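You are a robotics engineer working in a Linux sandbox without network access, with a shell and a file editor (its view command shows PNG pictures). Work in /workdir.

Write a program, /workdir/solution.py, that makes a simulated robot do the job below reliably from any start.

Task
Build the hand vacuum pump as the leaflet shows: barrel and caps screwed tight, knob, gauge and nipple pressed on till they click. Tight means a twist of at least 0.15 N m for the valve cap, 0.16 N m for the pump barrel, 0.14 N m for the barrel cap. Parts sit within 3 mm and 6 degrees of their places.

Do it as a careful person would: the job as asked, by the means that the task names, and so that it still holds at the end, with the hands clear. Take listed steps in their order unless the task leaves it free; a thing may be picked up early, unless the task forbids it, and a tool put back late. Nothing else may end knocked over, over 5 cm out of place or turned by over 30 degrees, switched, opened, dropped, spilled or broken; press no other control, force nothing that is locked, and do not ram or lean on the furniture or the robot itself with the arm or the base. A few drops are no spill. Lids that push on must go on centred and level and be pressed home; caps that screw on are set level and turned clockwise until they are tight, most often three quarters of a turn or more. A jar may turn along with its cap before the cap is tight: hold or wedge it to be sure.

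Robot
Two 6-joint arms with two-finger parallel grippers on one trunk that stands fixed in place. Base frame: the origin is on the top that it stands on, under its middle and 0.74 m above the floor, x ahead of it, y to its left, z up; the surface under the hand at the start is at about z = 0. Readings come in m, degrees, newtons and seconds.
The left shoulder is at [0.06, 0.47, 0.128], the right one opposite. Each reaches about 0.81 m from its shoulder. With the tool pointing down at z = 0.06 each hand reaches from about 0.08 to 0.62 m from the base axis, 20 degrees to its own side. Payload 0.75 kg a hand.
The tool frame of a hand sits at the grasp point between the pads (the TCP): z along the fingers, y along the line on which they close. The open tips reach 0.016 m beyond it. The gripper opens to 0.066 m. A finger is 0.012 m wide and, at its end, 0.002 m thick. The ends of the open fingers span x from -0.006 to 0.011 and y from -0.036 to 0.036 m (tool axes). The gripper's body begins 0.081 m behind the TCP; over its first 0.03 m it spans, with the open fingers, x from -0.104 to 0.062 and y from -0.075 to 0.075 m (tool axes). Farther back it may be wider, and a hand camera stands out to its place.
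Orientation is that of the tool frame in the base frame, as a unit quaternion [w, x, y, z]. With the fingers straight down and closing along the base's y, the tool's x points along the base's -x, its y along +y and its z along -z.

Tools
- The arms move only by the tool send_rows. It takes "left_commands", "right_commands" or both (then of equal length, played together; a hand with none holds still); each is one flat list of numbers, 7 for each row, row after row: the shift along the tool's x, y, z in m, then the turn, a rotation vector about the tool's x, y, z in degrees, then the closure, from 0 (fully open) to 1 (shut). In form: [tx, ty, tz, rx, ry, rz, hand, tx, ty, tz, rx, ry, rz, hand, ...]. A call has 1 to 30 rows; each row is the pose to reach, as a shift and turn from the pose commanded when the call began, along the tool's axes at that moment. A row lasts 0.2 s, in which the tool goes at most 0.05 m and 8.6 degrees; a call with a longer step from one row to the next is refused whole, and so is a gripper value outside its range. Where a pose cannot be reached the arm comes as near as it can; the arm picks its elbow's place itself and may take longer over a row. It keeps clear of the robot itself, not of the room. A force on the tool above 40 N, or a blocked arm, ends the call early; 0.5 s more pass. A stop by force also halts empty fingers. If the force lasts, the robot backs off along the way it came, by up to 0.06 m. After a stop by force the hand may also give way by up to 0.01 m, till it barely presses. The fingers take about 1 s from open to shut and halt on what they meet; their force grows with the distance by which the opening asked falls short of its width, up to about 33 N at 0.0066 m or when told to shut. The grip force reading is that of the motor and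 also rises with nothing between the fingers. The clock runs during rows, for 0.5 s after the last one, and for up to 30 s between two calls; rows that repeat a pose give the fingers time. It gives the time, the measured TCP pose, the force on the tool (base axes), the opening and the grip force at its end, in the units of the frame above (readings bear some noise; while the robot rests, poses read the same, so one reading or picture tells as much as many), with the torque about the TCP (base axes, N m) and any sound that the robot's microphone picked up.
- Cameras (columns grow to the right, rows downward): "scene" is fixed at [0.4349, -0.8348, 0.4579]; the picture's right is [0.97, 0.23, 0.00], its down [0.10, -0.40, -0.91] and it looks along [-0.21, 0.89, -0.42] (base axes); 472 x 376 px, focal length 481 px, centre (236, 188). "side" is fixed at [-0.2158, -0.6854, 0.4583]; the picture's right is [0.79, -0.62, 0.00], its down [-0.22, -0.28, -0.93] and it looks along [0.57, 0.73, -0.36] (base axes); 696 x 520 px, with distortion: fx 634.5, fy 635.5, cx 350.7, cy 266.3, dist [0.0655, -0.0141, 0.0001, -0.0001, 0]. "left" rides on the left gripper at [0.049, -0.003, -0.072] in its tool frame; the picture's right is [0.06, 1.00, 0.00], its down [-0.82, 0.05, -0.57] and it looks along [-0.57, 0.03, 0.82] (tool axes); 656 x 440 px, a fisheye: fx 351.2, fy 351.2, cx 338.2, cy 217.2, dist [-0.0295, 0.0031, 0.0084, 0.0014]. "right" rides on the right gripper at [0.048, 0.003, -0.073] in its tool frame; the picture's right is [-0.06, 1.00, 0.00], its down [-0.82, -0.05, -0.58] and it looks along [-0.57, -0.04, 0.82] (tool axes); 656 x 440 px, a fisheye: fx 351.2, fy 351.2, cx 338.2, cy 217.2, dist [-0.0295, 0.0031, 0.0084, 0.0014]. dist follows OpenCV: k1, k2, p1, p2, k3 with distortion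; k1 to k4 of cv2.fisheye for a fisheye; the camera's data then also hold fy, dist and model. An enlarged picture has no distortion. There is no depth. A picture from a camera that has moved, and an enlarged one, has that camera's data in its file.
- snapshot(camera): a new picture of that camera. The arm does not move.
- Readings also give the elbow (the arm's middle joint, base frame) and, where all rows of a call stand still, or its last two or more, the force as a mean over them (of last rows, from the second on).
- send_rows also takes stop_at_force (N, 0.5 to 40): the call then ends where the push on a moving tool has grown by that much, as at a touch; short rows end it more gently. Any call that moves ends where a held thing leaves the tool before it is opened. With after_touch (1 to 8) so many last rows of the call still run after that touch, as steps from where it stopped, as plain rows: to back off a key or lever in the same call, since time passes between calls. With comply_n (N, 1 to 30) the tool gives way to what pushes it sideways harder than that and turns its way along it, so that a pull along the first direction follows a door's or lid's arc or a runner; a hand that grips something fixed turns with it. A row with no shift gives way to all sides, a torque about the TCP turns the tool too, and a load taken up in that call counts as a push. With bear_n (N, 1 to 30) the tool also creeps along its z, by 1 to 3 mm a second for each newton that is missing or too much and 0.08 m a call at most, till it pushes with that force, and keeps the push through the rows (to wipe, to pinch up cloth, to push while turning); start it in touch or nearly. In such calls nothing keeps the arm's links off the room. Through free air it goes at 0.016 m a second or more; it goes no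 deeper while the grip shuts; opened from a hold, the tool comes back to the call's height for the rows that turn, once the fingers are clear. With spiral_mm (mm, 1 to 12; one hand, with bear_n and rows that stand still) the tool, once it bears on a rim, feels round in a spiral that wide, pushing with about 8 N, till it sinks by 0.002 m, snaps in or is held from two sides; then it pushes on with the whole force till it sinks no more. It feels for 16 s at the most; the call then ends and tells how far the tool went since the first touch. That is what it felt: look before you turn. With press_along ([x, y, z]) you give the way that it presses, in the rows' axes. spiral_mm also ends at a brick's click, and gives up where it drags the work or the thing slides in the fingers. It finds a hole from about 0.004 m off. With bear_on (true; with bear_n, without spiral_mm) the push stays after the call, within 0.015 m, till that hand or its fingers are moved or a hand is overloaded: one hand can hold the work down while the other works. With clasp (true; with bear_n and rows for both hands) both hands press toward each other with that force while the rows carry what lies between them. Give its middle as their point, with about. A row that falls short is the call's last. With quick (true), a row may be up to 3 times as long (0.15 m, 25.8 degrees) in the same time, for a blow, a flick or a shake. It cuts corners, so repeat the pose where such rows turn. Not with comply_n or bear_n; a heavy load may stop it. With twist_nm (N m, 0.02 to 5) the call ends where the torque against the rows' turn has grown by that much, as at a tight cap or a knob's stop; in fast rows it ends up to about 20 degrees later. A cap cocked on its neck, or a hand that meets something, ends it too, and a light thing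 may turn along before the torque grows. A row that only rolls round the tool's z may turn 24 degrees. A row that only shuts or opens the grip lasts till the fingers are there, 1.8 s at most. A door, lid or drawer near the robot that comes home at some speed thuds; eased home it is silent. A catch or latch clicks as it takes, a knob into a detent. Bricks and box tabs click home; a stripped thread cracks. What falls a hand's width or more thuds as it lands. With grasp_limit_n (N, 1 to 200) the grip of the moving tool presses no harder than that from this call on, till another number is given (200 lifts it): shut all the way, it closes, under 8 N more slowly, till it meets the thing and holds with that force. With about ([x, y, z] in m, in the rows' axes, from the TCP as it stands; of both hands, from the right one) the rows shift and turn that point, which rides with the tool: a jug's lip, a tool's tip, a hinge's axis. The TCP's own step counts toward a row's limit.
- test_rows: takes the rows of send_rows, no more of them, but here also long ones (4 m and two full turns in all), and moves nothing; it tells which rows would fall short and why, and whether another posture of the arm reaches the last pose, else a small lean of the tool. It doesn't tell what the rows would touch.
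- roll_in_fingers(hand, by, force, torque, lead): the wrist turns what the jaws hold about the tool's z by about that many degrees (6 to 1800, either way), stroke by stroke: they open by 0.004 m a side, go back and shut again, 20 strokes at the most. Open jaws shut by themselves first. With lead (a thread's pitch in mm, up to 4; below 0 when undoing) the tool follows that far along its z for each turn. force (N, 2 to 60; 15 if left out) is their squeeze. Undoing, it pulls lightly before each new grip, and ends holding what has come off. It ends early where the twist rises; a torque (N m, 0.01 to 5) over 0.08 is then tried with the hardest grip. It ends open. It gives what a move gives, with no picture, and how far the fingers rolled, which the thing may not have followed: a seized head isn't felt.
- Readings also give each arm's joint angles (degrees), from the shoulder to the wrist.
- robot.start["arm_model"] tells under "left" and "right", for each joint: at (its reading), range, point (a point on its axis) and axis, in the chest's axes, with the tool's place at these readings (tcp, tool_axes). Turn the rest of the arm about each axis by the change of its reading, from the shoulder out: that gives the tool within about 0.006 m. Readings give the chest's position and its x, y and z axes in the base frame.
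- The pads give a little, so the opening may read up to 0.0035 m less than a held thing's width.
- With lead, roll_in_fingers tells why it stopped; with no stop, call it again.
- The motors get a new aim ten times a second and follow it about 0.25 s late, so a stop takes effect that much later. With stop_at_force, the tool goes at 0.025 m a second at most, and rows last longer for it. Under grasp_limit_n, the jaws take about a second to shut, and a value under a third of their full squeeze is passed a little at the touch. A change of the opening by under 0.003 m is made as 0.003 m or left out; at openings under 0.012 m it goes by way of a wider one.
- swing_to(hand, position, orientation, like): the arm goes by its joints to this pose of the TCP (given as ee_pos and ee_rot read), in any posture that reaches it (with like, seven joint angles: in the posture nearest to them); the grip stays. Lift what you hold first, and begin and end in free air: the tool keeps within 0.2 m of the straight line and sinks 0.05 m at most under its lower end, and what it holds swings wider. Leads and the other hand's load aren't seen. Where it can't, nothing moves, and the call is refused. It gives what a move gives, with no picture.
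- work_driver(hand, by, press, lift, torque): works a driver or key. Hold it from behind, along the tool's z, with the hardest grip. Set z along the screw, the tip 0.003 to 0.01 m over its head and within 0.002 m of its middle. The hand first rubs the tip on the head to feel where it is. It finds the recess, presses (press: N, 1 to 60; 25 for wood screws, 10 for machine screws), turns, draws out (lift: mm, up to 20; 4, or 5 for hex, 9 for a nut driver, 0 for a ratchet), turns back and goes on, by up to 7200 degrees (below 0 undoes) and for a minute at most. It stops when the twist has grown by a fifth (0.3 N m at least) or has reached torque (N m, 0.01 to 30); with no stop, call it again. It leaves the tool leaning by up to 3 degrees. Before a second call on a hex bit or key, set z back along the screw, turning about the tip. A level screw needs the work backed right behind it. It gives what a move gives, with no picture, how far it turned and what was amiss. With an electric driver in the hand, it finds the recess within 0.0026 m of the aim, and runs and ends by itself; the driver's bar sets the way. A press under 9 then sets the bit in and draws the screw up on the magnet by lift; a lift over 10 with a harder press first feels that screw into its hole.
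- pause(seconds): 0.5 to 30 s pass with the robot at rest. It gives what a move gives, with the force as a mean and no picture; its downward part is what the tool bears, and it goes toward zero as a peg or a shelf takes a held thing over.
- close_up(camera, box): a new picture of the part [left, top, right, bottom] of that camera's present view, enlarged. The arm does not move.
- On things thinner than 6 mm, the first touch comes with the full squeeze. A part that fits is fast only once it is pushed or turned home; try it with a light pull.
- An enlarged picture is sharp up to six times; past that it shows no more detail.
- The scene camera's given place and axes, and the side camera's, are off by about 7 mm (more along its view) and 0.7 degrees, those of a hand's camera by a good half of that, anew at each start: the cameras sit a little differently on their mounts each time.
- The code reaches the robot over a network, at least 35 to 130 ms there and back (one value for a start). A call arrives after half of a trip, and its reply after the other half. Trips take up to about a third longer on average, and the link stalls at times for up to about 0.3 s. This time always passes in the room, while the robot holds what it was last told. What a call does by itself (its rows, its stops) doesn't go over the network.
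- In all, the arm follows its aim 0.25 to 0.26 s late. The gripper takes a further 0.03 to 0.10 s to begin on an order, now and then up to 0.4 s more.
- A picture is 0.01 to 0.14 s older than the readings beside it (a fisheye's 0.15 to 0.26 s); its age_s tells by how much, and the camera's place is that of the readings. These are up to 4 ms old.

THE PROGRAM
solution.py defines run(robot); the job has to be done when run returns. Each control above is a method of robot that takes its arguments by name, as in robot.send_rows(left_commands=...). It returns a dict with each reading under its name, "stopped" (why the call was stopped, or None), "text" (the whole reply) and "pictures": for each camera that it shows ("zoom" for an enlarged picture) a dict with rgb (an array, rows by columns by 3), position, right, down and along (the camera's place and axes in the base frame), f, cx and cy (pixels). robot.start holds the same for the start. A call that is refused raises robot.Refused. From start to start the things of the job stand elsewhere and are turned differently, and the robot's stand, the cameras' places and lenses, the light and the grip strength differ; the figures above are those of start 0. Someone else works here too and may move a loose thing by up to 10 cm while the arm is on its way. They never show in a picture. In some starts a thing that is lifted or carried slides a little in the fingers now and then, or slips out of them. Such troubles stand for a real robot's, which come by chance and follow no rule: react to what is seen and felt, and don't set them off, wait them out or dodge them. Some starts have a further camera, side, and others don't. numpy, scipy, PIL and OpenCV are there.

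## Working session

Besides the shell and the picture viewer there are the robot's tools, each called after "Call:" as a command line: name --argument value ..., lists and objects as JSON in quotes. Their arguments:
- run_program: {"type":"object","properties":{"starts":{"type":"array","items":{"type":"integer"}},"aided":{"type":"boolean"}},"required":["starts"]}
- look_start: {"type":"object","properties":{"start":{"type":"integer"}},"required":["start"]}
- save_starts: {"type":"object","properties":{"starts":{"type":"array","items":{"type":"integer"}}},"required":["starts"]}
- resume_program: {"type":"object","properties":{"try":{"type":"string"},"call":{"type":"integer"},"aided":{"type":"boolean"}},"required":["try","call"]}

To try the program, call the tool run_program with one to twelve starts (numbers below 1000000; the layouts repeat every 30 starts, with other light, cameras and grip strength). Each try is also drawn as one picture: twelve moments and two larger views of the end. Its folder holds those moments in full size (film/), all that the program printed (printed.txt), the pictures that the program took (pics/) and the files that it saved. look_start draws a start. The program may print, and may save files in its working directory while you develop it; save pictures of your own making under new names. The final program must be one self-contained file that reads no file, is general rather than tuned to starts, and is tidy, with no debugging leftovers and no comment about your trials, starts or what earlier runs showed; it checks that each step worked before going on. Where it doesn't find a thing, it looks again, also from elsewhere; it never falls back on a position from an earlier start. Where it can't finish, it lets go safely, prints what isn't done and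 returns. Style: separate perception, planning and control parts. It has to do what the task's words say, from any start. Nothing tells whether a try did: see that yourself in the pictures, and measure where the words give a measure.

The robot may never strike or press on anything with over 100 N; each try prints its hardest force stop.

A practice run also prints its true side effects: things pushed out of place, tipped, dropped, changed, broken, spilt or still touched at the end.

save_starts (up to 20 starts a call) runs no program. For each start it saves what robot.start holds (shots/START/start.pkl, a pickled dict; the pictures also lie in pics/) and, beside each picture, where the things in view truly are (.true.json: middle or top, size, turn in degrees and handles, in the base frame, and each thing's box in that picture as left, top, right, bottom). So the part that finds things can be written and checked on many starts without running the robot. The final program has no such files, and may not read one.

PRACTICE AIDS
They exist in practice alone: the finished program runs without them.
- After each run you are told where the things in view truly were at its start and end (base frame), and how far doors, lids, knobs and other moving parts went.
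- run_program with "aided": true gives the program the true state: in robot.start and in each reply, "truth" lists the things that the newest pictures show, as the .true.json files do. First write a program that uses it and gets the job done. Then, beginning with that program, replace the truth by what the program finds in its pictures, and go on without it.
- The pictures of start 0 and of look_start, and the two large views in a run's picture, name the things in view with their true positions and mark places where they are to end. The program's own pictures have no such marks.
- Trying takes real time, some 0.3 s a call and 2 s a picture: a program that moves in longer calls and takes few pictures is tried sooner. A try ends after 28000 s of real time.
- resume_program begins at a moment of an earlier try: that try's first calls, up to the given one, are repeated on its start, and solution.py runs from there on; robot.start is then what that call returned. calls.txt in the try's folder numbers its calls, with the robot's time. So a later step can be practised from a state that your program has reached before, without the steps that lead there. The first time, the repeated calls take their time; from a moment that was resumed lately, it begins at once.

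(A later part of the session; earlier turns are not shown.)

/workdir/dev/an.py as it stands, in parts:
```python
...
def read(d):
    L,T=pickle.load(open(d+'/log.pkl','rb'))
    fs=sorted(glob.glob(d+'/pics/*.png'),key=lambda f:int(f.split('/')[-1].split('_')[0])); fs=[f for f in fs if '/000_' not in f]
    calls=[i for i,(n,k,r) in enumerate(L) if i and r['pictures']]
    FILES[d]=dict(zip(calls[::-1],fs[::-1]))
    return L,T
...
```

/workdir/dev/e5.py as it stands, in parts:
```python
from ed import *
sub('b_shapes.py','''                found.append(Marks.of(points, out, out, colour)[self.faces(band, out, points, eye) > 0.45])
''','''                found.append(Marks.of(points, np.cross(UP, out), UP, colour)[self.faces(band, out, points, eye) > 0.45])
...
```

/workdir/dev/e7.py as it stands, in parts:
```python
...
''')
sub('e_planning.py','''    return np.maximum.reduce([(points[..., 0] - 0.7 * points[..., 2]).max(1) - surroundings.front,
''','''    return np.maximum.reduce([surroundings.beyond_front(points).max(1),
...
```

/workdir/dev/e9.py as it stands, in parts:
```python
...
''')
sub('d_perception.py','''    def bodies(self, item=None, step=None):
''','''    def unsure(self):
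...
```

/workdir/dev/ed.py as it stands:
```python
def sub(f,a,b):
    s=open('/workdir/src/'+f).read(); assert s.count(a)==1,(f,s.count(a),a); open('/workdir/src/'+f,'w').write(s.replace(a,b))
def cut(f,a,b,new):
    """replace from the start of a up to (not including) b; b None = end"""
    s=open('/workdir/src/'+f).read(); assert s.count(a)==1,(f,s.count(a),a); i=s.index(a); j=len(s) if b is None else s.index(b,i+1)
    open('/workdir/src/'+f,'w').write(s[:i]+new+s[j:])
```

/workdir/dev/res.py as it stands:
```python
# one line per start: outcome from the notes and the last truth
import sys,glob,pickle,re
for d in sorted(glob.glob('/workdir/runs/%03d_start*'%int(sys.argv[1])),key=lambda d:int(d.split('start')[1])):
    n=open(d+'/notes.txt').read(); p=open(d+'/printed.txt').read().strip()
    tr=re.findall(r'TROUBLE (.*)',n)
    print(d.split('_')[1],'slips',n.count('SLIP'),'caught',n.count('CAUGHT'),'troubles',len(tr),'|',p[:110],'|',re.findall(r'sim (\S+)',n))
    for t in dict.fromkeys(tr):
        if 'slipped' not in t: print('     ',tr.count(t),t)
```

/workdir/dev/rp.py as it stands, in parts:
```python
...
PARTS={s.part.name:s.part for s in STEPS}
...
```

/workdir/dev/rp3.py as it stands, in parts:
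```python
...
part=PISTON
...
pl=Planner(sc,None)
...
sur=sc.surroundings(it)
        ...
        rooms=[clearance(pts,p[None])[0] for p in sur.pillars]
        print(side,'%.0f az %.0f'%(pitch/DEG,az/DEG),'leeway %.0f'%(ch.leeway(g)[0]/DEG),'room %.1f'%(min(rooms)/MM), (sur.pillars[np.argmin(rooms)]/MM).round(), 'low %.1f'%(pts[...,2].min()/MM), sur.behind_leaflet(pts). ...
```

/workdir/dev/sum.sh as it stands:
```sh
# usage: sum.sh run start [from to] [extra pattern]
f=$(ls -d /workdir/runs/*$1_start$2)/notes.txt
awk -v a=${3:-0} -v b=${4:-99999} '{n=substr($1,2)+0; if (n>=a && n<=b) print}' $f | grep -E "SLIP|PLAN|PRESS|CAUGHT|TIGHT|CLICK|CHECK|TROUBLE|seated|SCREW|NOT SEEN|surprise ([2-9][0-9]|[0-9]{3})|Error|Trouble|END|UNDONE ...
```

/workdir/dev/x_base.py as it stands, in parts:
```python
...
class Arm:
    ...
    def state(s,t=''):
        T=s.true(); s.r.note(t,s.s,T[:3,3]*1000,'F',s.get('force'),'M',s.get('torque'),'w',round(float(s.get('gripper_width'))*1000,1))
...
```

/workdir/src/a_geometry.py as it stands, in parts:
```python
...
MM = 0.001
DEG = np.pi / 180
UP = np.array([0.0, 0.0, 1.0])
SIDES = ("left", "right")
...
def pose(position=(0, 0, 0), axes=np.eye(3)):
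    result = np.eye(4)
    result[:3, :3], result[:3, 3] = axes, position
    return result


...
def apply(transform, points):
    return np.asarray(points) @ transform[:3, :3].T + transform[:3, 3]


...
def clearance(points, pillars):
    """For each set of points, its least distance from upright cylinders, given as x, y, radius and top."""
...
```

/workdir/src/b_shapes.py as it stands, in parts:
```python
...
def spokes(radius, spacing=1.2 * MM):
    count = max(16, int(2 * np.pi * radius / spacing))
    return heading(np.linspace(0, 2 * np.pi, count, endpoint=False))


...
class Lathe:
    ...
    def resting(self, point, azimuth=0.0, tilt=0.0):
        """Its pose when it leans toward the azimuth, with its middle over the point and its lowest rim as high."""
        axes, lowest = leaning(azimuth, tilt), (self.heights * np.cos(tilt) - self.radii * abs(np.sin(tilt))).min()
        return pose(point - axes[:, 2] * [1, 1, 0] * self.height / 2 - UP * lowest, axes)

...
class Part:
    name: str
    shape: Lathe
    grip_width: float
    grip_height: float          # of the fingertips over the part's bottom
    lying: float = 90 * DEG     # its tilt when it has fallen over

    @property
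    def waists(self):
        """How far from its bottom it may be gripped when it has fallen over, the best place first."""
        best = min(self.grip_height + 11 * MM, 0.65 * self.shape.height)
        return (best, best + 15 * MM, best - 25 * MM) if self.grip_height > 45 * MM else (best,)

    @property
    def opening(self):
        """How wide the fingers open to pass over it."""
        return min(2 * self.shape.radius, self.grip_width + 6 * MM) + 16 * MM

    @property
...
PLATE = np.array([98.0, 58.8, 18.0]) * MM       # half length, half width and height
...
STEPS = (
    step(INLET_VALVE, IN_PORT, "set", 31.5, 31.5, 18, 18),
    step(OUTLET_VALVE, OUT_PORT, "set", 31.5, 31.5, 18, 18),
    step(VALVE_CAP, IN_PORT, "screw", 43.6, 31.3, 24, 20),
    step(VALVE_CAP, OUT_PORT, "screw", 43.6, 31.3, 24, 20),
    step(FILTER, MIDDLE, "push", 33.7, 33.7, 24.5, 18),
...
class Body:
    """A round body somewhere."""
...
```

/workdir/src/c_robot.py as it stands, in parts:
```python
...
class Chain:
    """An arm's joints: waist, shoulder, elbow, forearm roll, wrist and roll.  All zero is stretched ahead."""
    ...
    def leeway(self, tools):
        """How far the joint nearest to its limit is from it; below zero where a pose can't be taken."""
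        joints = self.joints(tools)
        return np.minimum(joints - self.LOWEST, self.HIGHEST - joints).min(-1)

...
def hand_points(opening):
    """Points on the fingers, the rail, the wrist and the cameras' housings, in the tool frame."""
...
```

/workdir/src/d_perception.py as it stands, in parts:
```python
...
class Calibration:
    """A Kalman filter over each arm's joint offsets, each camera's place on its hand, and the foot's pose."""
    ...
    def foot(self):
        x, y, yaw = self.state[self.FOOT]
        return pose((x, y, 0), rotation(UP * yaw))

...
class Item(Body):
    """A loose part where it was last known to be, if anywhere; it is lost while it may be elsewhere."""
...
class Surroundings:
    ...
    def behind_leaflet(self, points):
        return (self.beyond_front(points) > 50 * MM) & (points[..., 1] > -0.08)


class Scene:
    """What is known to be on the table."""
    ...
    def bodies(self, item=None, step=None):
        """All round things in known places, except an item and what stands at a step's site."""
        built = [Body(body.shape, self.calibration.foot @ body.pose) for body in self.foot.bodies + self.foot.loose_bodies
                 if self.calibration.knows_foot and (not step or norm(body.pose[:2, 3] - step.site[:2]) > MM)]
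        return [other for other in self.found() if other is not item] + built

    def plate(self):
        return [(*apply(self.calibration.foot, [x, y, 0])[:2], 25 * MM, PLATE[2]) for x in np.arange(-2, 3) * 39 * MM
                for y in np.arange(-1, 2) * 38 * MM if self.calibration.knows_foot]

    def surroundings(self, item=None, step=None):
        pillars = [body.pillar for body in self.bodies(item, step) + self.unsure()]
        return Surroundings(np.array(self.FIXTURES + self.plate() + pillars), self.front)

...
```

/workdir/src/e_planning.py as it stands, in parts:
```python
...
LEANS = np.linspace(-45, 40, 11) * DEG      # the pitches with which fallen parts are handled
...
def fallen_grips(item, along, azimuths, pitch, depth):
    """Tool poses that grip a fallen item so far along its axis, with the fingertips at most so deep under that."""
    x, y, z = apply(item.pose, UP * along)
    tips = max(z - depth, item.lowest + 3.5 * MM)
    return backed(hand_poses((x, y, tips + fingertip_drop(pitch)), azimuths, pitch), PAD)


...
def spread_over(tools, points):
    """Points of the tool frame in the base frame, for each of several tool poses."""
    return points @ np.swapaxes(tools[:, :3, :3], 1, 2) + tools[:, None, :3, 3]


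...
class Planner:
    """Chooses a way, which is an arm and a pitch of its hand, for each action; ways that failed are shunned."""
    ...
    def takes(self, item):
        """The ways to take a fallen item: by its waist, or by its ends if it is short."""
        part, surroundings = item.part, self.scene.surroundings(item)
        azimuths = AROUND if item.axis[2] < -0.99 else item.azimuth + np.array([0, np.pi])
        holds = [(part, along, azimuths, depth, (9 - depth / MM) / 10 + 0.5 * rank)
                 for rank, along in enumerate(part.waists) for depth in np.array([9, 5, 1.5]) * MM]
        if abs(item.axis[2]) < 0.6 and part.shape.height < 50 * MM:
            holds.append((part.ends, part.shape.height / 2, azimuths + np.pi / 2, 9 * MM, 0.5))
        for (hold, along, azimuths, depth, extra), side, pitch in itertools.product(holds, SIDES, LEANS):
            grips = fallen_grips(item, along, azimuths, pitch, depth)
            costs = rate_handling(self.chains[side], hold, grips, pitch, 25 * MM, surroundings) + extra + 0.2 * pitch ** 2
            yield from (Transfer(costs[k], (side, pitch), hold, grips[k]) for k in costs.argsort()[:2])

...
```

```bash
cd /workdir/dev; echo $PYTHONPATH; python3 rp3.py
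```

```text
[('pump knob', [308.0, -232.0, 21.0]), ('vacuum gauge', [220.0, -328.0, 19.0]), ('hose nipple', [398.0, 286.0, 21.0]), ('barrel cap', [308.0, -328.0, 14.0])]
[[ 220.00  192.00    4.00]
 [ 308.00  192.00    4.00]
 [ 396.00  192.00    4.00]
 [ 220.00 -232.00    4.00]
 [ 396.00 -232.00    4.00]
 [ 257.00  315.00    4.00]
 [ 396.00 -328.00    4.00]
 [ 308.00 -328.00    4.00]
 [ 308.00 -232.00    4.00]
 [ 220.00 -328.00    4.00]
 [ 396.00  288.00    4.00]
 [ 224.00   10.00    4.00]]
foot [353.00 -55.00] -163.0
[{'name': 'piston', 'centre': [0.423, -0.121, 0.012], 'size': [0.033, 0.033, 0.073], 'yaw': -52.0, 'tilt': 102, 'foot_top_z': [-0.018, 0.041]}]
lowest 0.22555946866475302 local [[-13.88  92.90  19.73]
 [-83.32  74.85   4.27]]
free [[ 220.00  192.00    4.00]
 [ 308.00  192.00    4.00]
 [ 396.00  192.00    4.00]
 [ 220.00 -232.00    4.00]
 [ 396.00 -232.00    4.00]
 [ 257.00  315.00    4.00]
 [ 396.00 -328.00    4.00]
 [ 224.00   10.00    4.00]]
left -45.0 inf 31.568971129318328 [ 437.99 -112.40   19.99]
left -45.0 inf -148.4310288706817 [ 428.35 -118.33   19.99]
left -36.5 inf 31.568971129318328 [ 437.22 -112.87   20.75]
left -36.5 inf -148.4310288706817 [ 429.12 -117.86   20.75]
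left -28.0 inf 31.568971129318328 [ 436.37 -113.40   21.14]
left -28.0 inf -148.4310288706817 [ 429.97 -117.33   21.14]
left -19.5 inf 31.568971129318328 [ 435.45 -113.97   21.14]
left -19.5 inf -148.4310288706817 [ 430.89 -116.76   21.14]
left -11.0 inf 31.568971129318328 [ 434.47 -114.57   20.77]
left -11.0 inf -148.4310288706817 [ 431.87 -116.16   20.77]
left -45 az 32 leeway -24 room 0.0 [425.00 -57.00  16.00  49.00] low 7.5 True
left -45 az 212 leeway -24 room 0.0 [401.00 -80.00  25.00  18.00] low 7.5 False
left -36 az 32 leeway -24 room 0.0 [439.00 -69.00  25.00  18.00] low 8.8 True
left -36 az 212 leeway -24 room 0.0 [401.00 -80.00  25.00  18.00] low 8.8 False
left -28 az 32 leeway -24 room 0.0 [439.00 -69.00  25.00  18.00] low 8.6 True
left -28 az 212 leeway -24 room 0.0 [439.00 -69.00  25.00  18.00] low 8.6 False
left -20 az 32 leeway -24 room 0.0 [439.00 -69.00  25.00  18.00] low 8.5 True
left -20 az 212 leeway -24 room 0.0 [439.00 -69.00  25.00  18.00] low 8.5 False
left -11 az 32 leeway -24 room 0.0 [439.00 -69.00  25.00  18.00] low 8.4 True
left -11 az 212 leeway -24 room 0.0 [439.00 -69.00  25.00  18.00] low 8.4 False
left -2 az 32 leeway -24 room 0.0 [439.00 -69.00  25.00  18.00] low 8.2 False
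left -2 az 212 leeway -24 room 0.0 [439.00 -69.00  25.00  18.00] low 8.2 False
left 6 az 32 leeway -24 room 0.0 [401.00 -80.00  25.00  18.00] low 7.8 False
left 6 az 212 leeway -24 room 0.0 [439.00 -69.00  25.00  18.00] low 7.8 False
left 15 az 32 leeway -24 room 0.0 [401.00 -80.00  25.00  18.00] low 7.2 False
left 15 az 212 leeway -24 room 0.0 [439.00 -69.00  25.00  18.00] low 7.2 False
left 23 az 32 leeway -24 room 0.0 [401.00 -80.00  25.00  18.00] low 6.6 False
left 23 az 212 leeway -24 room 0.0 [439.00 -69.00  25.00  18.00] low 6.6 False
left 32 az 32 leeway -24 room 0.0 [401.00 -80.00  25.00  18.00] low 6.1 False
left 32 az 212 leeway -24 room 0.0 [439.00 -69.00  25.00  18.00] low 6.1 True
left 40 az 32 leeway -24 room 0.0 [401.00 -80.00  25.00  18.00] low 5.6 False
left 40 az 212 leeway -24 room 0.0 [439.00 -69.00  25.00  18.00] low 5.6 True
right -45 az 32 leeway -24 room 0.0 [425.00 -57.00  16.00  49.00] low 7.5 True
right -45 az 212 leeway -10 room 0.0 [401.00 -80.00  25.00  18.00] low 7.5 False
right -36 az 32 leeway -24 room 0.0 [439.00 -69.00  25.00  18.00] low 8.8 True
right -36 az 212 leeway -6 room 0.0 [401.00 -80.00  25.00  18.00] low 8.8 False
right -28 az 32 leeway -24 room 0.0 [439.00 -69.00  25.00  18.00] low 8.6 True
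right -28 az 212 leeway 6 room 0.0 [439.00 -69.00  25.00  18.00] low 8.6 False
right -20 az 32 leeway 3 room 0.0 [439.00 -69.00  25.00  18.00] low 8.5 True
right -20 az 212 leeway 6 room 0.0 [439.00 -69.00  25.00  18.00] low 8.5 False
right -11 az 32 leeway 19 room 0.0 [439.00 -69.00  25.00  18.00] low 8.4 True
right -11 az 212 leeway 3 room 0.0 [439.00 -69.00  25.00  18.00] low 8.4 False
right -2 az 32 leeway 27 room 0.0 [439.00 -69.00  25.00  18.00] low 8.2 False
right -2 az 212 leeway 0 room 0.0 [439.00 -69.00  25.00  18.00] low 8.2 False
right 6 az 32 leeway 32 room 0.0 [401.00 -80.00  25.00  18.00] low 7.8 False
right 6 az 212 leeway -1 room 0.0 [439.00 -69.00  25.00  18.00] low 7.8 False
right 15 az 32 leeway 26 room 0.0 [401.00 -80.00  25.00  18.00] low 7.2 False
right 15 az 212 leeway -1 room 0.0 [439.00 -69.00  25.00  18.00] low 7.2 False
right 23 az 32 leeway 13 room 0.0 [401.00 -80.00  25.00  18.00] low 6.6 False
right 23 az 212 leeway -8 room 0.0 [439.00 -69.00  25.00  18.00] low 6.6 False
right 32 az 32 leeway 1 room 0.0 [401.00 -80.00  25.00  18.00] low 6.1 False
right 32 az 212 leeway -24 room 0.0 [439.00 -69.00  25.00  18.00] low 6.1 True
right 40 az 32 leeway -9 room 0.0 [401.00 -80.00  25.00  18.00] low 5.6 False
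right 40 az 212 leeway -24 room 0.0 [439.00 -69.00  25.00  18.00] low 5.6 True
```

```bash
cd /workdir/dev; cat load.py; cat > mc1.py <<'EOF'
from rp import *
import sys
rng=np.random.default_rng(int(sys.argv[1]))
runs=[(38,163,7),(37,146,6)]
import glob,re
ds=sorted(glob.glob('/workdir/runs/037_start*'))
res=collections.Counter()
for d in ds[int(sys.argv[1])::2]:
    L,T=read(d); start=L[0][2]
    first={}
    for n,k,r in L[:60]:
        for t in r.get('truth',[]) or []:
            if t['name'] in PARTS or t['name']=='pump foot': first.setdefault((t['name'],round(t['centre'][1],1),round(t['centre'][0],1)),t)
    f=[t for t in first.values() if t['name']=='pump foot'][0]
    for trial in range(10):
        done=rng.integers(12); part=STEPS[done].part
        chains={s:Chain(start,s) for s in SIDES}; cal=Calibration(chains); sc=Scene(cal); sc.items=[]
        cal.state[24:]=[*f['centre'][:2],f['yaw']*DEG]; cal.covariance[24:,24:]*=1e-6
        for st in STEPS[:done]: sc.foot.bodies.append(Body(st.part.shape,pose(st.site+UP*st.home)))
        ts=[t for t in first.values() if t['name'] in PARTS]
        sc.stands=[np.array([*t['centre'][:2],0.004]) for t in ts]
        sc.front=sorted(s[0] for s in sc.stands)[-2]+0.03
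        origin=None
        for k,st in enumerate(STEPS):
            t=next((t for t in ts if t['name']==st.part.name),None)
            if t is None: continue
            ts.remove(t)
            if k==done: origin=np.array(t['centre'])
            if k>done: sc.items.append(Item(st.part.shape,pose([*t['centre'][:2],0.004]),st.part))
        if origin is None: continue
        site=sc.site(STEPS[done],0)[:3,3]
        for _ in range(200):
            p=origin+(site-origin)*rng.random()**1.5+rng.normal(0,0.04,3); p[2]=0.001
            it=Item(part.shape,part.shape.resting(p,rng.random()*2*np.pi,part.lying),part)
            prof=np.vstack([spokes(r,5*MM)*r+UP*h for r,h in zip(part.shape.radii,part.shape.heights)])
            pts=apply(it.pose,prof)
            loc=apply(inv(cal.foot),pts)
            if (abs(loc[:,:2])<PLATE[:2]).all(1).any(): continue
            if clearance(pts[None],np.array([b.pillar for b in sc.bodies()]))[0]<1*MM: continue
            if sc.surroundings().behind_leaflet(pts).any(): continue
            break
        gap=np.maximum(0,abs(loc[:,:2])-PLATE[:2]); gap=norm(gap,axis=1).min()
        sc.items.append(it); pl=Planner(sc,None)
        best=min(t.cost for t in pl.takes(it))
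        print(d[-8:],part.name,(it.middle/MM).round(),'gap %.0f'%(gap/MM),'near %.0f'%(clearance(pts[None],np.array([b.pillar for b in sc.bodies(it)]))[0]/MM),'cost %.1f'%best,flush=True)
        res[best<np.inf]+=1
print(res)
EOF
export OMP_NUM_THREADS=1; (python3 mc1.py 0 > /tmp/mc0.txt & python3 mc1.py 1 > /tmp/mc1.txt; wait); grep -h "inf\|Counter" /tmp/mc0.txt /tmp/mc1.txt
```

```text
import glob,sys,re,pickle,os
def source(files=None,dev=True):
    out=[]
    for f in sorted(glob.glob('/workdir/src/*.py')):
        if files and os.path.basename(f)[0] not in files: continue
        out.append(open(f).read().rstrip('\n')+'\n')
    return '\n\n'.join(out)
def load(g,files=None):
    g['note']=g.get('note',lambda *a,**k:None); g['trace']=g.get('trace',lambda *a,**k:None)
    for f in sorted(glob.glob('/workdir/src/*.py')):
        if files and os.path.basename(f)[0] not in files: continue
        exec(compile(open(f).read(),f,'exec'),g)
    g['np'].set_printoptions(precision=2,suppress=True,linewidth=200,floatmode='fixed',sign=' ')
start146 piston [ 427.00 -188.00   13.00] gap 10 near 30 cost inf
start146 air filter [305.00  -1.00  13.00] gap 10 near 28 cost inf
start158 outlet valve [ 264.00   83.00    9.00] gap 5 near 36 cost inf
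start158 inlet valve [ 367.00  104.00    9.00] gap 3 near 62 cost inf
start160 barrel cap [ 332.00 -150.00   27.00] gap 73 near 2 cost inf
Counter({np.True_: 55, np.False_: 5})
start144 hose nipple [ 364.00   62.00   12.00] gap 0 near 46 cost inf
start155 pump barrel [ 379.00 -119.00   24.00] gap 29 near 14 cost inf
Counter({np.True_: 58, np.False_: 2})
```

```bash
cd /workdir/dev; cat > /tmp/e1.py <<'EOF'
from ed import *
sub('b_shapes.py','''    lying: float = 90 * DEG     # its tilt when it has fallen over
''','''    lying: float = 90 * DEG     # its tilt when it has fallen over
    play: float = 16 * MM       # between it and the open fingers
''')
sub('b_shapes.py','''        return min(2 * self.shape.radius, self.grip_width + 6 * MM) + 16 * MM
''','''        return min(2 * self.shape.radius, self.grip_width + self.play * 3 / 8) + self.play
''')
sub('e_planning.py','''        """The ways to take a fallen item: by its waist, or by its ends if it is short."""''','''        """The ways to take a fallen item: by its waist, or by its ends if it is short; with less play if cramped."""''')
sub('e_planning.py','''        for (hold, along, azimuths, depth, extra), side, pitch in itertools.product(holds, SIDES, LEANS):
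''','''        holds += [(replace(hold, play=7 * MM), *others, extra + 2) for hold, *others, extra in holds]
        for (hold, along, azimuths, depth, extra), side, pitch in itertools.product(holds, SIDES, LEANS):
''')
sub('d_perception.py','''for y in np.arange(-1, 2) * 38 * MM''','''for y in np.arange(-1, 2) * 35 * MM''')
EOF
PYTHONPATH=. python3 /tmp/e1.py; grep -n "39 \* MM" ../src/d_perception.py
export OMP_NUM_THREADS=1; (python3 mc1.py 0 > /tmp/mc0.txt & python3 mc1.py 1 > /tmp/mc1.txt; wait); grep -h "inf\|Counter" /tmp/mc0.txt /tmp/mc1.txt; python3 rp3.py | sed -n 20,36p
```

```text
435:        return [(*apply(self.calibration.foot, [x, y, 0])[:2], 25 * MM, PLATE[2]) for x in np.arange(-2, 3) * 39 * MM
start158 inlet valve [ 367.00  104.00    9.00] gap 3 near 62 cost inf
Counter({np.True_: 59, np.False_: 1})
start144 hose nipple [ 364.00   62.00   12.00] gap 0 near 46 cost inf
start155 pump barrel [ 379.00 -119.00   24.00] gap 29 near 14 cost inf
Counter({np.True_: 58, np.False_: 2})
 [ 396.00  192.00    4.00]
 [ 220.00 -232.00    4.00]
 [ 396.00 -232.00    4.00]
 [ 257.00  315.00    4.00]
 [ 396.00 -328.00    4.00]
 [ 224.00   10.00    4.00]]
left -45.0 inf 31.568971129318328 [ 437.99 -112.40   19.99]
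left -45.0 inf -148.4310288706817 [ 428.35 -118.33   19.99]
left -36.5 inf 31.568971129318328 [ 437.22 -112.87   20.75]
left -36.5 inf -148.4310288706817 [ 429.12 -117.86   20.75]
left -28.0 inf 31.568971129318328 [ 436.37 -113.40   21.14]
left -28.0 inf -148.4310288706817 [ 429.97 -117.33   21.14]
left -19.5 inf 31.568971129318328 [ 435.45 -113.97   21.14]
left -19.5 inf -148.4310288706817 [ 430.89 -116.76   21.14]
left -11.0 inf 31.568971129318328 [ 434.47 -114.57   20.77]
left -11.0 inf -148.4310288706817 [ 431.87 -116.16   20.77]
left -45 az 32 leeway -24 room 0.0 [425.00 -57.00  16.00  49.00] low 7.5 True
```

```bash
cd /workdir/dev; cat >> rp3.py <<'EOF'
print('-----')
hold=replace(part,play=7*MM); print(hold.opening/MM)
ch=pl.chains['right']
for along in (*part.waists, 0.035, 0.025):
  for pitch in LEANS[2:9]:
    for az in it.azimuth+np.array([0,np.pi]):
        g=fallen_grips(it,along,az,pitch,1.5*MM)
        pts=spread_over(g,hand_points(hold.opening))
        rooms=[clearance(pts,p[None])[0] for p in sur.pillars]
        p=sur.pillars[np.argmin(rooms)]; k=np.argmin([clearance(pts[:,j:j+1],p[None])[0] for j in range(pts.shape[1])])
        print('along %.0f %.0f az %.0f'%(along/MM,pitch/DEG,az/DEG),'leeway %.0f'%(ch.leeway(g)[0]/DEG),'room %.1f'%(min(rooms)/MM), (p/MM).round(), hand_points(hold.opening)[k]/MM, sur.behind_leaflet(pts).any())
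EOF
python3 rp3.py | sed -n '/-----/,$p'
```

```text
-----
21.625
along 48 -28 az 32 leeway -24 room 5.5 [438.00 -66.00  25.00  18.00] [-10.85  22.54  -3.40] True
along 48 -28 az 212 leeway 6 room 0.0 [359.00 -73.00  23.00 108.00] [-12.00 -75.00 -96.00] False
along 48 -20 az 32 leeway 3 room 3.8 [425.00 -57.00  16.00  49.00] [-18.13  35.64 -32.50] True
along 48 -20 az 212 leeway 6 room 0.0 [359.00 -73.00  23.00 108.00] [-32.00 -75.00 -96.00] False
along 48 -11 az 32 leeway 19 room 5.0 [425.00 -57.00  16.00  49.00] [-18.13  35.64 -32.50] True
along 48 -11 az 212 leeway 3 room 0.0 [359.00 -73.00  23.00 108.00] [-32.00 -75.00 -81.00] False
along 48 -2 az 32 leeway 27 room 0.0 [359.00 -73.00  23.00 108.00] [ 28.00  75.00 -81.00] False
along 48 -2 az 212 leeway 0 room 0.0 [359.00 -73.00  23.00 108.00] [-32.00 -75.00 -81.00] False
along 48 6 az 32 leeway 32 room 0.0 [359.00 -73.00  23.00 108.00] [ 28.00  53.57 -81.00] False
along 48 6 az 212 leeway -1 room 0.4 [359.00 -73.00  23.00 108.00] [-32.00 -75.00 -81.00] False
along 48 15 az 32 leeway 26 room 0.0 [359.00 -73.00  23.00 108.00] [  8.00  75.00 -81.00] False
along 48 15 az 212 leeway -1 room 2.3 [438.00 -66.00  25.00  18.00] [ 13.42 -18.18   6.30] False
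along 48 23 az 32 leeway 13 room 0.0 [359.00 -73.00  23.00 108.00] [-12.00  75.00 -81.00] False
along 48 23 az 212 leeway -8 room 2.6 [438.00 -66.00  25.00  18.00] [ 13.42 -18.18   6.30] False
along 35 -28 az 32 leeway -14 room 2.4 [425.00 -57.00  16.00  49.00] [-18.13  35.64 -32.50] True
along 35 -28 az 212 leeway 5 room 0.0 [359.00 -73.00  23.00 108.00] [-12.00 -75.00 -81.00] False
along 35 -20 az 32 leeway 11 room 4.7 [425.00 -57.00  16.00  49.00] [-18.13  35.64 -32.50] True
along 35 -20 az 212 leeway 7 room 0.0 [359.00 -73.00  23.00 108.00] [-12.00 -75.00 -81.00] False
along 35 -11 az 32 leeway 23 room 4.5 [359.00 -73.00  23.00 108.00] [ 28.00  75.00 -81.00] True
along 35 -11 az 212 leeway 3 room 0.0 [359.00 -73.00  23.00 108.00] [-32.00 -75.00 -81.00] False
along 35 -2 az 32 leeway 29 room 1.0 [359.00 -73.00  23.00 108.00] [ 28.00  53.57 -81.00] False
along 35 -2 az 212 leeway 1 room 0.0 [359.00 -73.00  23.00 108.00] [-32.00 -75.00 -81.00] False
along 35 6 az 32 leeway 35 room 0.0 [359.00 -73.00  23.00 108.00] [  8.00  75.00 -81.00] False
along 35 6 az 212 leeway -1 room 3.1 [359.00 -73.00  23.00 108.00] [-32.00 -75.00 -81.00] False
along 35 15 az 32 leeway 25 room 0.0 [359.00 -73.00  23.00 108.00] [  8.00  53.57 -81.00] False
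along 35 15 az 212 leeway -1 room 5.1 [425.00 -57.00  16.00  49.00] [ 23.12 -35.64 -32.50] False
along 35 23 az 32 leeway 12 room 0.0 [359.00 -73.00  23.00 108.00] [-12.00  53.57 -81.00] False
along 35 23 az 212 leeway -1 room 2.4 [425.00 -57.00  16.00  49.00] [ 23.12 -35.64 -32.50] False
along 25 -28 az 32 leeway -1 room 5.4 [425.00 -57.00  16.00  49.00] [-18.13  35.64 -32.50] True
along 25 -28 az 212 leeway 5 room 0.0 [359.00 -73.00  23.00 108.00] [  8.00 -75.00 -81.00] False
along 25 -20 az 32 leeway 16 room 7.8 [359.00 -73.00  23.00 108.00] [ 28.00  75.00 -81.00] True
along 25 -20 az 212 leeway 8 room 0.0 [359.00 -73.00  23.00 108.00] [-12.00 -75.00 -81.00] False
along 25 -11 az 32 leeway 25 room 2.0 [359.00 -73.00  23.00 108.00] [ 27.00  50.81 -71.30] False
along 25 -11 az 212 leeway 3 room 0.0 [359.00 -73.00  23.00 108.00] [-12.00 -75.00 -81.00] False
along 25 -2 az 32 leeway 31 room 1.1 [359.00 -73.00  23.00 108.00] [ 27.00  50.81 -71.30] False
along 25 -2 az 212 leeway 1 room 0.5 [359.00 -73.00  23.00 108.00] [-32.00 -75.00 -81.00] False
along 25 6 az 32 leeway 37 room 0.0 [359.00 -73.00  23.00 108.00] [ 28.00  75.00 -81.00] False
along 25 6 az 212 leeway -0 room 1.4 [359.00 -73.00  23.00 108.00] [-22.00 -50.81 -71.30] False
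along 25 15 az 32 leeway 24 room 0.0 [359.00 -73.00  23.00 108.00] [  8.00  75.00 -81.00] False
along 25 15 az 212 leeway -1 room 6.6 [359.00 -73.00  23.00 108.00] [-22.00 -50.81 -71.30] False
along 25 23 az 32 leeway 12 room 0.0 [359.00 -73.00  23.00 108.00] [  8.00  75.00 -81.00] False
along 25 23 az 212 leeway -1 room 4.7 [425.00 -57.00  16.00  49.00] [ 23.12 -35.64 -32.50] False
```

```bash
cd /workdir/dev; cat > /tmp/e1.py <<'EOF'
from ed import *
sub('b_shapes.py','''        return min(2 * self.shape.radius, self.grip_width + self.play * 3 / 8) + self.play
''','''        return min(2 * self.shape.radius, self.grip_width + 6 * MM) + self.play
''')
EOF
PYTHONPATH=. python3 /tmp/e1.py; cd ..; python3 dev/res.py 38 | cut -c1-260; awk 'length>120 && !/#DEV/ {print FILENAME": "FNR": "length}' src/*.py
```

```text
start146 slips 3 caught 0 troubles 4 |  | ['1477.7']
      1 the outlet valve wasn't where it had been
start162 slips 5 caught 0 troubles 5 |  | ['1538.9']
start163 slips 2 caught 0 troubles 14 | Stopped, since no arm can stand the piston up.  Not done: piston, barrel cap, pump knob, hose nipple, vacuum g | ['1037.3']
      1 the pump barrel slid too far in the fingers
      11 no arm can stand the piston up
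start164 slips 2 caught 2 troubles 3 |  | ['1155.8']
      1 the valve cap wasn't where it had been
start165 slips 3 caught 0 troubles 5 |  | ['1485.4']
      1 the outlet valve wasn't where it had been
      1 the outlet valve wasn't gripped
start166 slips 6 caught 0 troubles 7 |  | ['1574.0']
      1 the pump barrel wasn't where it had been
start167 slips 2 caught 2 troubles 2 |  | ['1318.5']
start168 slips 4 caught 0 troubles 6 |  | ['2038.2']
      2 the piston spring wasn't where it had been
start169 slips 4 caught 0 troubles 4 |  | ['1367.4']
src/d_perception.py: 220: 124
src/d_perception.py: 300: 122
src/d_perception.py: 430: 122
src/d_perception.py: 445: 121
src/e_planning.py: 214: 122
src/e_planning.py: 231: 122
src/g_job.py: 151: 124
src/g_job.py: 327: 122
```

```bash
cd /workdir; W=210 sh dev/sum.sh 38 165 0 9999 'TROUBLE|PLAN|confirm|stray|gripped|SLIP|illusion|unmoved' | head -40; echo ======; W=210 sh dev/sum.sh 38 168 0 9999 'TROUBLE|PLAN|confirm piston spring|stray|SLIP|illusion|unmoved|CHECK piston spring' | sed -n 1,70p
```

```text
[95] PLAN inlet valve left cost 1.3 pitch 30 take -87 give -64
[101] confirm inlet valve match 0.93 [2.40 -1.98 0.62] [362.35 143.05 4.62] tilt 0.2 TRUE inlet valve [4.00 1.00 1.00] z 4 tilt 0
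[105] confirm inlet valve match 0.93 [0.15 -0.14 0.02] [362.52 142.94 4.64] tilt 0.2 TRUE inlet valve [5.00 1.00 1.00] z 4 tilt 0
[109] gripped inlet valve 13.5
[123] seated inlet valve 17.7 rest 18.0 attempt 0 force 4
[129] CHECK inlet valve match 0.93 [-0.10 0.70 -0.49] tilt 0.0 TRUE inlet valve [6.00 3.00 -0.00] z 18 tilt 0
[129] PLAN outlet valve left cost 1.2 pitch 30 take -70 give -66
[134] confirm outlet valve match 0.94 [3.88 -0.61 0.07] [451.13 144.21 4.07] tilt 0.2 TRUE outlet valve [5.00 2.00 0.00] z 4 tilt 0
[138] confirm outlet valve match 0.94 [-0.35 0.16 -0.08] [450.78 144.41 3.99] tilt 0.1 TRUE outlet valve [5.00 2.00 0.00] z 4 tilt 0
[142] gripped outlet valve 13.2
[145] SLIP outlet valve 5 [0.3902, 0.0317, 0.08]
[145] TROUBLE the outlet valve slipped out of the fingers
[153] stray outlet valve match 0.91 114 [421.49 17.81 6.66] [0.55 -0.83 -0.00] TRUE outlet valve [6.00 2.00 -1.00] z -2 tilt 90
[153] stray outlet valve match 0.92 114 [421.38 17.91 6.70] [-0.55 0.83 0.00] TRUE outlet valve [6.00 2.00 -1.00] z -2 tilt 90
[155] stray outlet valve match 0.83 109 [412.86 29.02 12.70] [-0.36 0.38 0.85] TRUE outlet valve [-2.00 13.00 5.00] z -2 tilt 90
[155] stray outlet valve match 0.83 109 [413.14 28.67 12.41] [0.37 -0.38 -0.85] TRUE outlet valve [-2.00 13.00 4.00] z -2 tilt 90
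[157] stray outlet valve match 0.76 115 [412.36 28.39 19.05] [0.51 -0.86 -0.00] TRUE outlet valve [-3.00 12.00 11.00] z -2 tilt 90
[157] stray outlet valve match 0.90 114 [419.64 19.56 8.95] [-0.55 0.83 0.00] TRUE outlet valve [5.00 4.00 1.00] z -2 tilt 90
[159] stray outlet valve match 0.78 109 [404.22 38.74 27.14] [-0.40 0.35 0.85] TRUE outlet valve [-11.00 23.00 19.00] z -2 tilt 90
[159] stray outlet valve match 0.77 109 [404.46 38.40 26.82] [0.40 -0.35 -0.85] TRUE outlet valve [-11.00 22.00 19.00] z -2 tilt 90
[159] PLAN outlet valve left cost 3.2 pitch 23 take -56 release [347.44 140.97 11.51] tilt 89
[164] confirm outlet valve match 0.92 [-0.16 -0.05 -0.21] [427.94 7.55 7.31] tilt 89.8 TRUE outlet valve [6.00 3.00 -1.00] z -2 tilt 90
[168] confirm outlet valve match 0.93 [-0.06 0.41 0.25] [427.77 8.11 7.77] tilt 89.7 TRUE outlet valve [5.00 3.00 -0.00] z -2 tilt 90
[172] gripped outlet valve 13.5
[191] stray outlet valve match 0.89 113 [361.52 144.82 11.34] [0.95 0.31 -0.00] TRUE outlet valve [6.00 2.00 0.00] z 3 tilt 90
[191] stray outlet valve match 0.89 113 [361.52 144.81 11.30] [-0.95 -0.31 0.00] TRUE outlet valve [6.00 2.00 0.00] z 3 tilt 90
[191] PLAN outlet valve left cost 2.0 pitch -2 take 18 release [347.44 140.97 11.57] tilt 90
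[196] confirm outlet valve match 0.91 [-1.05 1.41 -0.54] [347.97 142.14 10.83] tilt 90.2 TRUE outlet valve [4.00 3.00 -0.00] z 3 tilt 90
[200] confirm outlet valve match 0.90 [0.14 -0.27 0.45] [348.11 141.87 11.28] tilt 90.3 TRUE outlet valve [5.00 3.00 0.00] z 3 tilt 90
[204] gripped outlet valve 13.5
[223] stray outlet valve match 0.89 113 [361.03 142.74 11.17] [0.95 0.31 -0.00] TRUE outlet valve [5.00 2.00 0.00] z 3 tilt 90
[223] stray outlet valve match 0.89 113 [361.00 142.82 11.35] [-0.95 -0.31 0.00] TRUE outlet valve [5.00 2.00 0.00] z 3 tilt 90
[223] PLAN outlet valve left cost 2.0 pitch -2 take 18 release [347.44 140.97 11.57] tilt 90
[228] confirm outlet valve match 0.00 [20.01 -5.35 0.65] [368.54 133.29 11.84] tilt 90.1 TRUE outlet valve [-40.00 27.00 -0.00] z 2 tilt 90
[228] TROUBLE the outlet valve wasn't where it had been
[237] stray outlet valve match 0.86 109 [408.07 113.35 18.79] [0.70 0.09 -0.71] TRUE outlet valve [-13.00 2.00 7.00] z 2 tilt 90
[237] stray outlet valve match 0.86 107 [408.34 113.38 18.55] [-0.70 -0.10 0.71] TRUE outlet valve [-13.00 2.00 7.00] z 2 tilt 90
[237] PLAN outlet valve left cost 0.0 pitch 15 take 8 release [359.88 145.03 4.03] tilt 0
[242] confirm outlet valve match 0.78 [5.47 -0.43 1.31] [422.98 114.22 10.53] tilt 44.8 TRUE outlet valve [-7.00 2.00 8.00] z 2 tilt 90
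[246] confirm outlet valve match 0.85 [-0.92 -0.30 0.22] [422.07 113.92 10.75] tilt 44.7 TRUE outlet valve [-8.00 2.00 8.00] z 2 tilt 90
======
[28] foot left support 0.51 n 600 miss [24.63 16.14 1.59] [2.10 0.76 1.44] surprise 20 1
[34] foot left support 0.58 n 600 miss [0.65 3.14 0.91] [0.81 -0.51 -0.91] surprise 28 10
[120] PLAN inlet valve left cost 1.2 pitch -25 take -48 give 95
[137] SLIP inlet valve 7 [0.3497, 0.0826, 0.0819]
[137] TROUBLE the inlet valve slipped out of the fingers
[144] unmoved? air filter match 0.45 [-2.43 0.59 1.79] TRUE air filter [1.00 5.00 2.00] z 4 tilt 0
[146] stray inlet valve match 0.91 113 [330.53 139.01 11.38] [0.53 -0.85 -0.00] TRUE inlet valve [2.00 0.00 -1.00] z 4 tilt 90
[146] stray inlet valve match 0.91 113 [330.53 138.93 11.20] [-0.53 0.85 0.00] TRUE inlet valve [2.00 -0.00 -1.00] z 4 tilt 90
[148] stray inlet valve match 0.82 109 [324.48 147.61 14.86] [-0.26 0.22 0.94] TRUE inlet valve [-5.00 9.00 3.00] z 4 tilt 90
[148] stray inlet valve match 0.82 109 [324.50 147.64 14.88] [0.26 -0.22 -0.94] TRUE inlet valve [-5.00 9.00 3.00] z 4 tilt 90
[152] unmoved? air filter match 0.78 [-1.57 -3.21 0.54] TRUE air filter [1.00 1.00 1.00] z 4 tilt 0
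[154] stray outlet valve match 0.92 115 [440.44 150.88 16.80] [0.00 0.00 -1.00] TRUE outlet valve [1.00 1.00 -0.00] z 4 tilt 0
[154] stray outlet valve match 0.92 115 [440.65 150.72 16.55] [-0.00 -0.00 1.00] TRUE outlet valve [2.00 1.00 -0.00] z 4 tilt 0
[156] stray outlet valve match 0.80 109 [437.15 153.57 28.93] [0.65 -0.55 -0.53] TRUE outlet valve [-2.00 4.00 12.00] z 4 tilt 0
[156] stray outlet valve match 0.81 109 [436.90 153.73 29.32] [-0.65 0.55 0.53] TRUE outlet valve [-2.00 4.00 12.00] z 4 tilt 0
[158] stray outlet valve match 0.80 109 [438.30 152.57 27.86] [-0.67 0.54 0.50] TRUE outlet valve [-1.00 3.00 11.00] z 4 tilt 0
[158] stray outlet valve match 0.80 109 [438.25 152.60 27.91] [0.67 -0.54 -0.50] TRUE outlet valve [-1.00 3.00 11.00] z 4 tilt 0
[158] PLAN inlet valve left cost 2.3 pitch -11 take -58 release [342.29 140.80 11.91] tilt 91
[190] stray inlet valve match 0.88 111 [357.51 145.30 11.03] [-0.81 -0.59 -0.00] TRUE inlet valve [3.00 -1.00 -1.00] z 2 tilt 90
[190] stray inlet valve match 0.88 111 [357.48 145.31 11.14] [0.81 0.59 0.00] TRUE inlet valve [2.00 -1.00 -1.00] z 2 tilt 90
[190] PLAN inlet valve left cost 1.6 pitch -36 take -144 release [351.12 146.04 5.40] tilt 14
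[223] stray inlet valve match 0.92 115 [353.14 147.13 17.31] [-0.00 0.00 1.00] TRUE inlet valve [1.00 0.00 0.00] z 4 tilt 180
[223] stray inlet valve match 0.92 115 [353.21 147.03 17.15] [0.00 -0.00 -1.00] TRUE inlet valve [1.00 0.00 0.00] z 4 tilt 180
[225] stray inlet valve match 0.81 109 [349.91 150.60 30.10] [0.58 -0.62 -0.53] TRUE inlet valve [-2.00 4.00 13.00] z 4 tilt 180
[225] stray inlet valve match 0.81 109 [349.93 150.68 30.19] [-0.58 0.62 0.53] TRUE inlet valve [-2.00 4.00 13.00] z 4 tilt 180
[225] PLAN inlet valve left cost 1.2 pitch -25 take -48 give 95
[253] seated inlet valve 17.8 rest 18.0 attempt 0 force 4
[259] CHECK inlet valve match 0.99 [-0.31 -0.19 -1.11] tilt 0.0 TRUE inlet valve [-0.00 1.00 -1.00] z 18 tilt 180
[259] PLAN outlet valve left cost 0.1 pitch 0 take -40 give -46
[287] seated outlet valve 17.5 rest 18.0 attempt 0 force 4
[293] CHECK outlet valve match 0.92 [0.41 -0.29 0.03] tilt 0.0 TRUE outlet valve [0.00 0.00 0.00] z 18 tilt 0
[293] PLAN valve cap left cost 1.3 pitch -25 take -38 give 95
[321] seated valve cap 23.2 rest 24.0 attempt 0 force 4
[327] CHECK valve cap match 0.97 [0.35 -0.48 -0.36] tilt 0.1 TRUE valve cap [1.00 0.00 -1.00] z 24 tilt 0
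[327] SCREW right cost 0.6 [0.00 201.71 -98.29 51.71]
[357] TIGHT valve cap turned 1122 twist 0.45 running 0.15
[363] CHECK valve cap match 0.84 [0.39 0.49 -1.10] tilt 0.2 TRUE valve cap [1.00 1.00 -0.00] z 20 tilt 0
[363] PLAN valve cap left cost 0.0 pitch 0 take -52 give -56
[393] seated valve cap 23.5 rest 24.0 attempt 0 force 4
[399] CHECK valve cap match 0.92 [0.86 -0.28 -0.49] tilt 0.2 TRUE valve cap [1.00 0.00 -1.00] z 24 tilt 0
[399] SCREW left cost 0.6 [0.00 84.52 -215.48 -65.48]
[440] TIGHT valve cap turned 1108 twist 0.40 running 0.10
[446] CHECK valve cap match 0.89 [0.44 -0.70 -1.29] tilt 0.2 TRUE valve cap [1.00 -0.00 -1.00] z 20 tilt 0
[446] PLAN air filter left cost 0.3 pitch 8 take -58 give -55
[471] seated air filter 22.8 rest 24.5 attempt 0 force 4
[477] CHECK air filter match 0.98 [0.13 0.17 -1.80] tilt 0.0 TRUE air filter [1.00 1.00 -0.00] z 23 tilt 0
[477] PRESS air filter right 0.0 28.904755253115628
[501] CHECK air filter match 0.98 [0.57 0.28 0.19] tilt 0.0 TRUE air filter [1.00 0.00 0.00] z 18 tilt 0
[501] PLAN piston spring right cost 0.1 pitch 0 take 42 give 29
[506] confirm piston spring match 0.87 [1.36 1.38 -4.24] [273.73 -280.75 -0.24] tilt 0.2 TRUE piston spring [4.00 1.00 -5.00] z 4 tilt 0
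[510] confirm piston spring match 0.85 [0.49 -0.00 -0.80] [274.14 -280.87 -0.80] tilt 0.3 TRUE piston spring [4.00 1.00 -5.00] z 4 tilt 0
[518] SLIP piston spring 6 [0.2897, -0.1591, 0.1202]
[518] TROUBLE the piston spring slipped out of the fingers
[526] stray piston spring match 0.53 210 [259.19 -366.49 48.93] [-0.25 0.24 0.94] TRUE vacuum gauge [-11.00 12.00 30.00] z 4 tilt 0
[526] stray piston spring match 0.50 210 [259.91 -367.18 47.47] [0.25 -0.24 -0.94] TRUE vacuum gauge [-10.00 11.00 28.00] z 4 tilt 0
[528] stray piston spring match 0.63 211 [216.88 -168.08 19.55] [0.11 0.99 -0.00] TRUE piston spring [1.00 -3.00 4.00] z -1 tilt 90
[528] stray piston spring match 0.56 212 [216.88 -167.36 19.51] [-0.12 -0.99 0.00] TRUE piston spring [1.00 -2.00 4.00] z -1 tilt 90
[534] unmoved? pump knob match 0.98 [-0.75 0.55 -0.98] TRUE pump knob [2.00 0.00 -1.00] z 4 tilt 0
[536] stray piston spring match 0.57 210 [290.15 -365.21 62.54] [-0.05 -0.16 -0.99] TRUE vacuum gauge [20.00 13.00 44.00] z 4 tilt 0
[538] stray piston spring match 0.50 209 [219.52 -167.45 18.91] [0.11 0.99 0.00] TRUE piston spring [4.00 -2.00 3.00] z -1 tilt 90
[554] stray piston spring match 0.52 210 [218.68 -166.97 20.06] [-0.11 -0.99 -0.00] TRUE piston spring [3.00 -2.00 4.00] z -1 tilt 90
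[559] stray piston spring match 0.62 211 [219.14 -171.53 21.78] [0.04 0.98 -0.17] TRUE piston spring [3.00 -7.00 6.00] z -1 tilt 90
[559] stray piston spring match 0.56 211 [219.49 -171.66 22.78] [-0.05 -0.98 0.18] TRUE piston spring [3.00 -7.00 7.00] z -1 tilt 90
[575] stray piston spring match 0.68 211 [218.62 -163.98 17.67] [0.11 0.99 -0.00] TRUE piston spring [3.00 1.00 2.00] z -1 tilt 90
[575] stray piston spring match 0.83 213 [219.30 -161.29 20.05] [-0.11 -0.99 -0.01] TRUE piston spring [3.00 4.00 4.00] z -1 tilt 90
[583] PLAN piston spring right cost 2.0 pitch -2 take 84 release [278.71 -301.63 19.31] tilt 91
[589] confirm piston spring match 0.51 [-2.99 -3.28 -4.31] [218.52 -144.19 15.96] tilt 90.6 TRUE piston spring [1.00 0.00 -0.00] z -1 tilt 90
[593] confirm piston spring match 0.48 [1.53 2.13 -3.01] [220.06 -142.06 12.95] tilt 90.6 TRUE piston spring [1.00 3.00 -3.00] z -1 tilt 90
[593] TROUBLE the piston spring wasn't where it had been
[627] stray piston spring match 0.60 212 [218.89 -172.18 20.83] [0.02 0.94 -0.35] TRUE piston spring [3.00 -7.00 5.00] z -1 tilt 90
```

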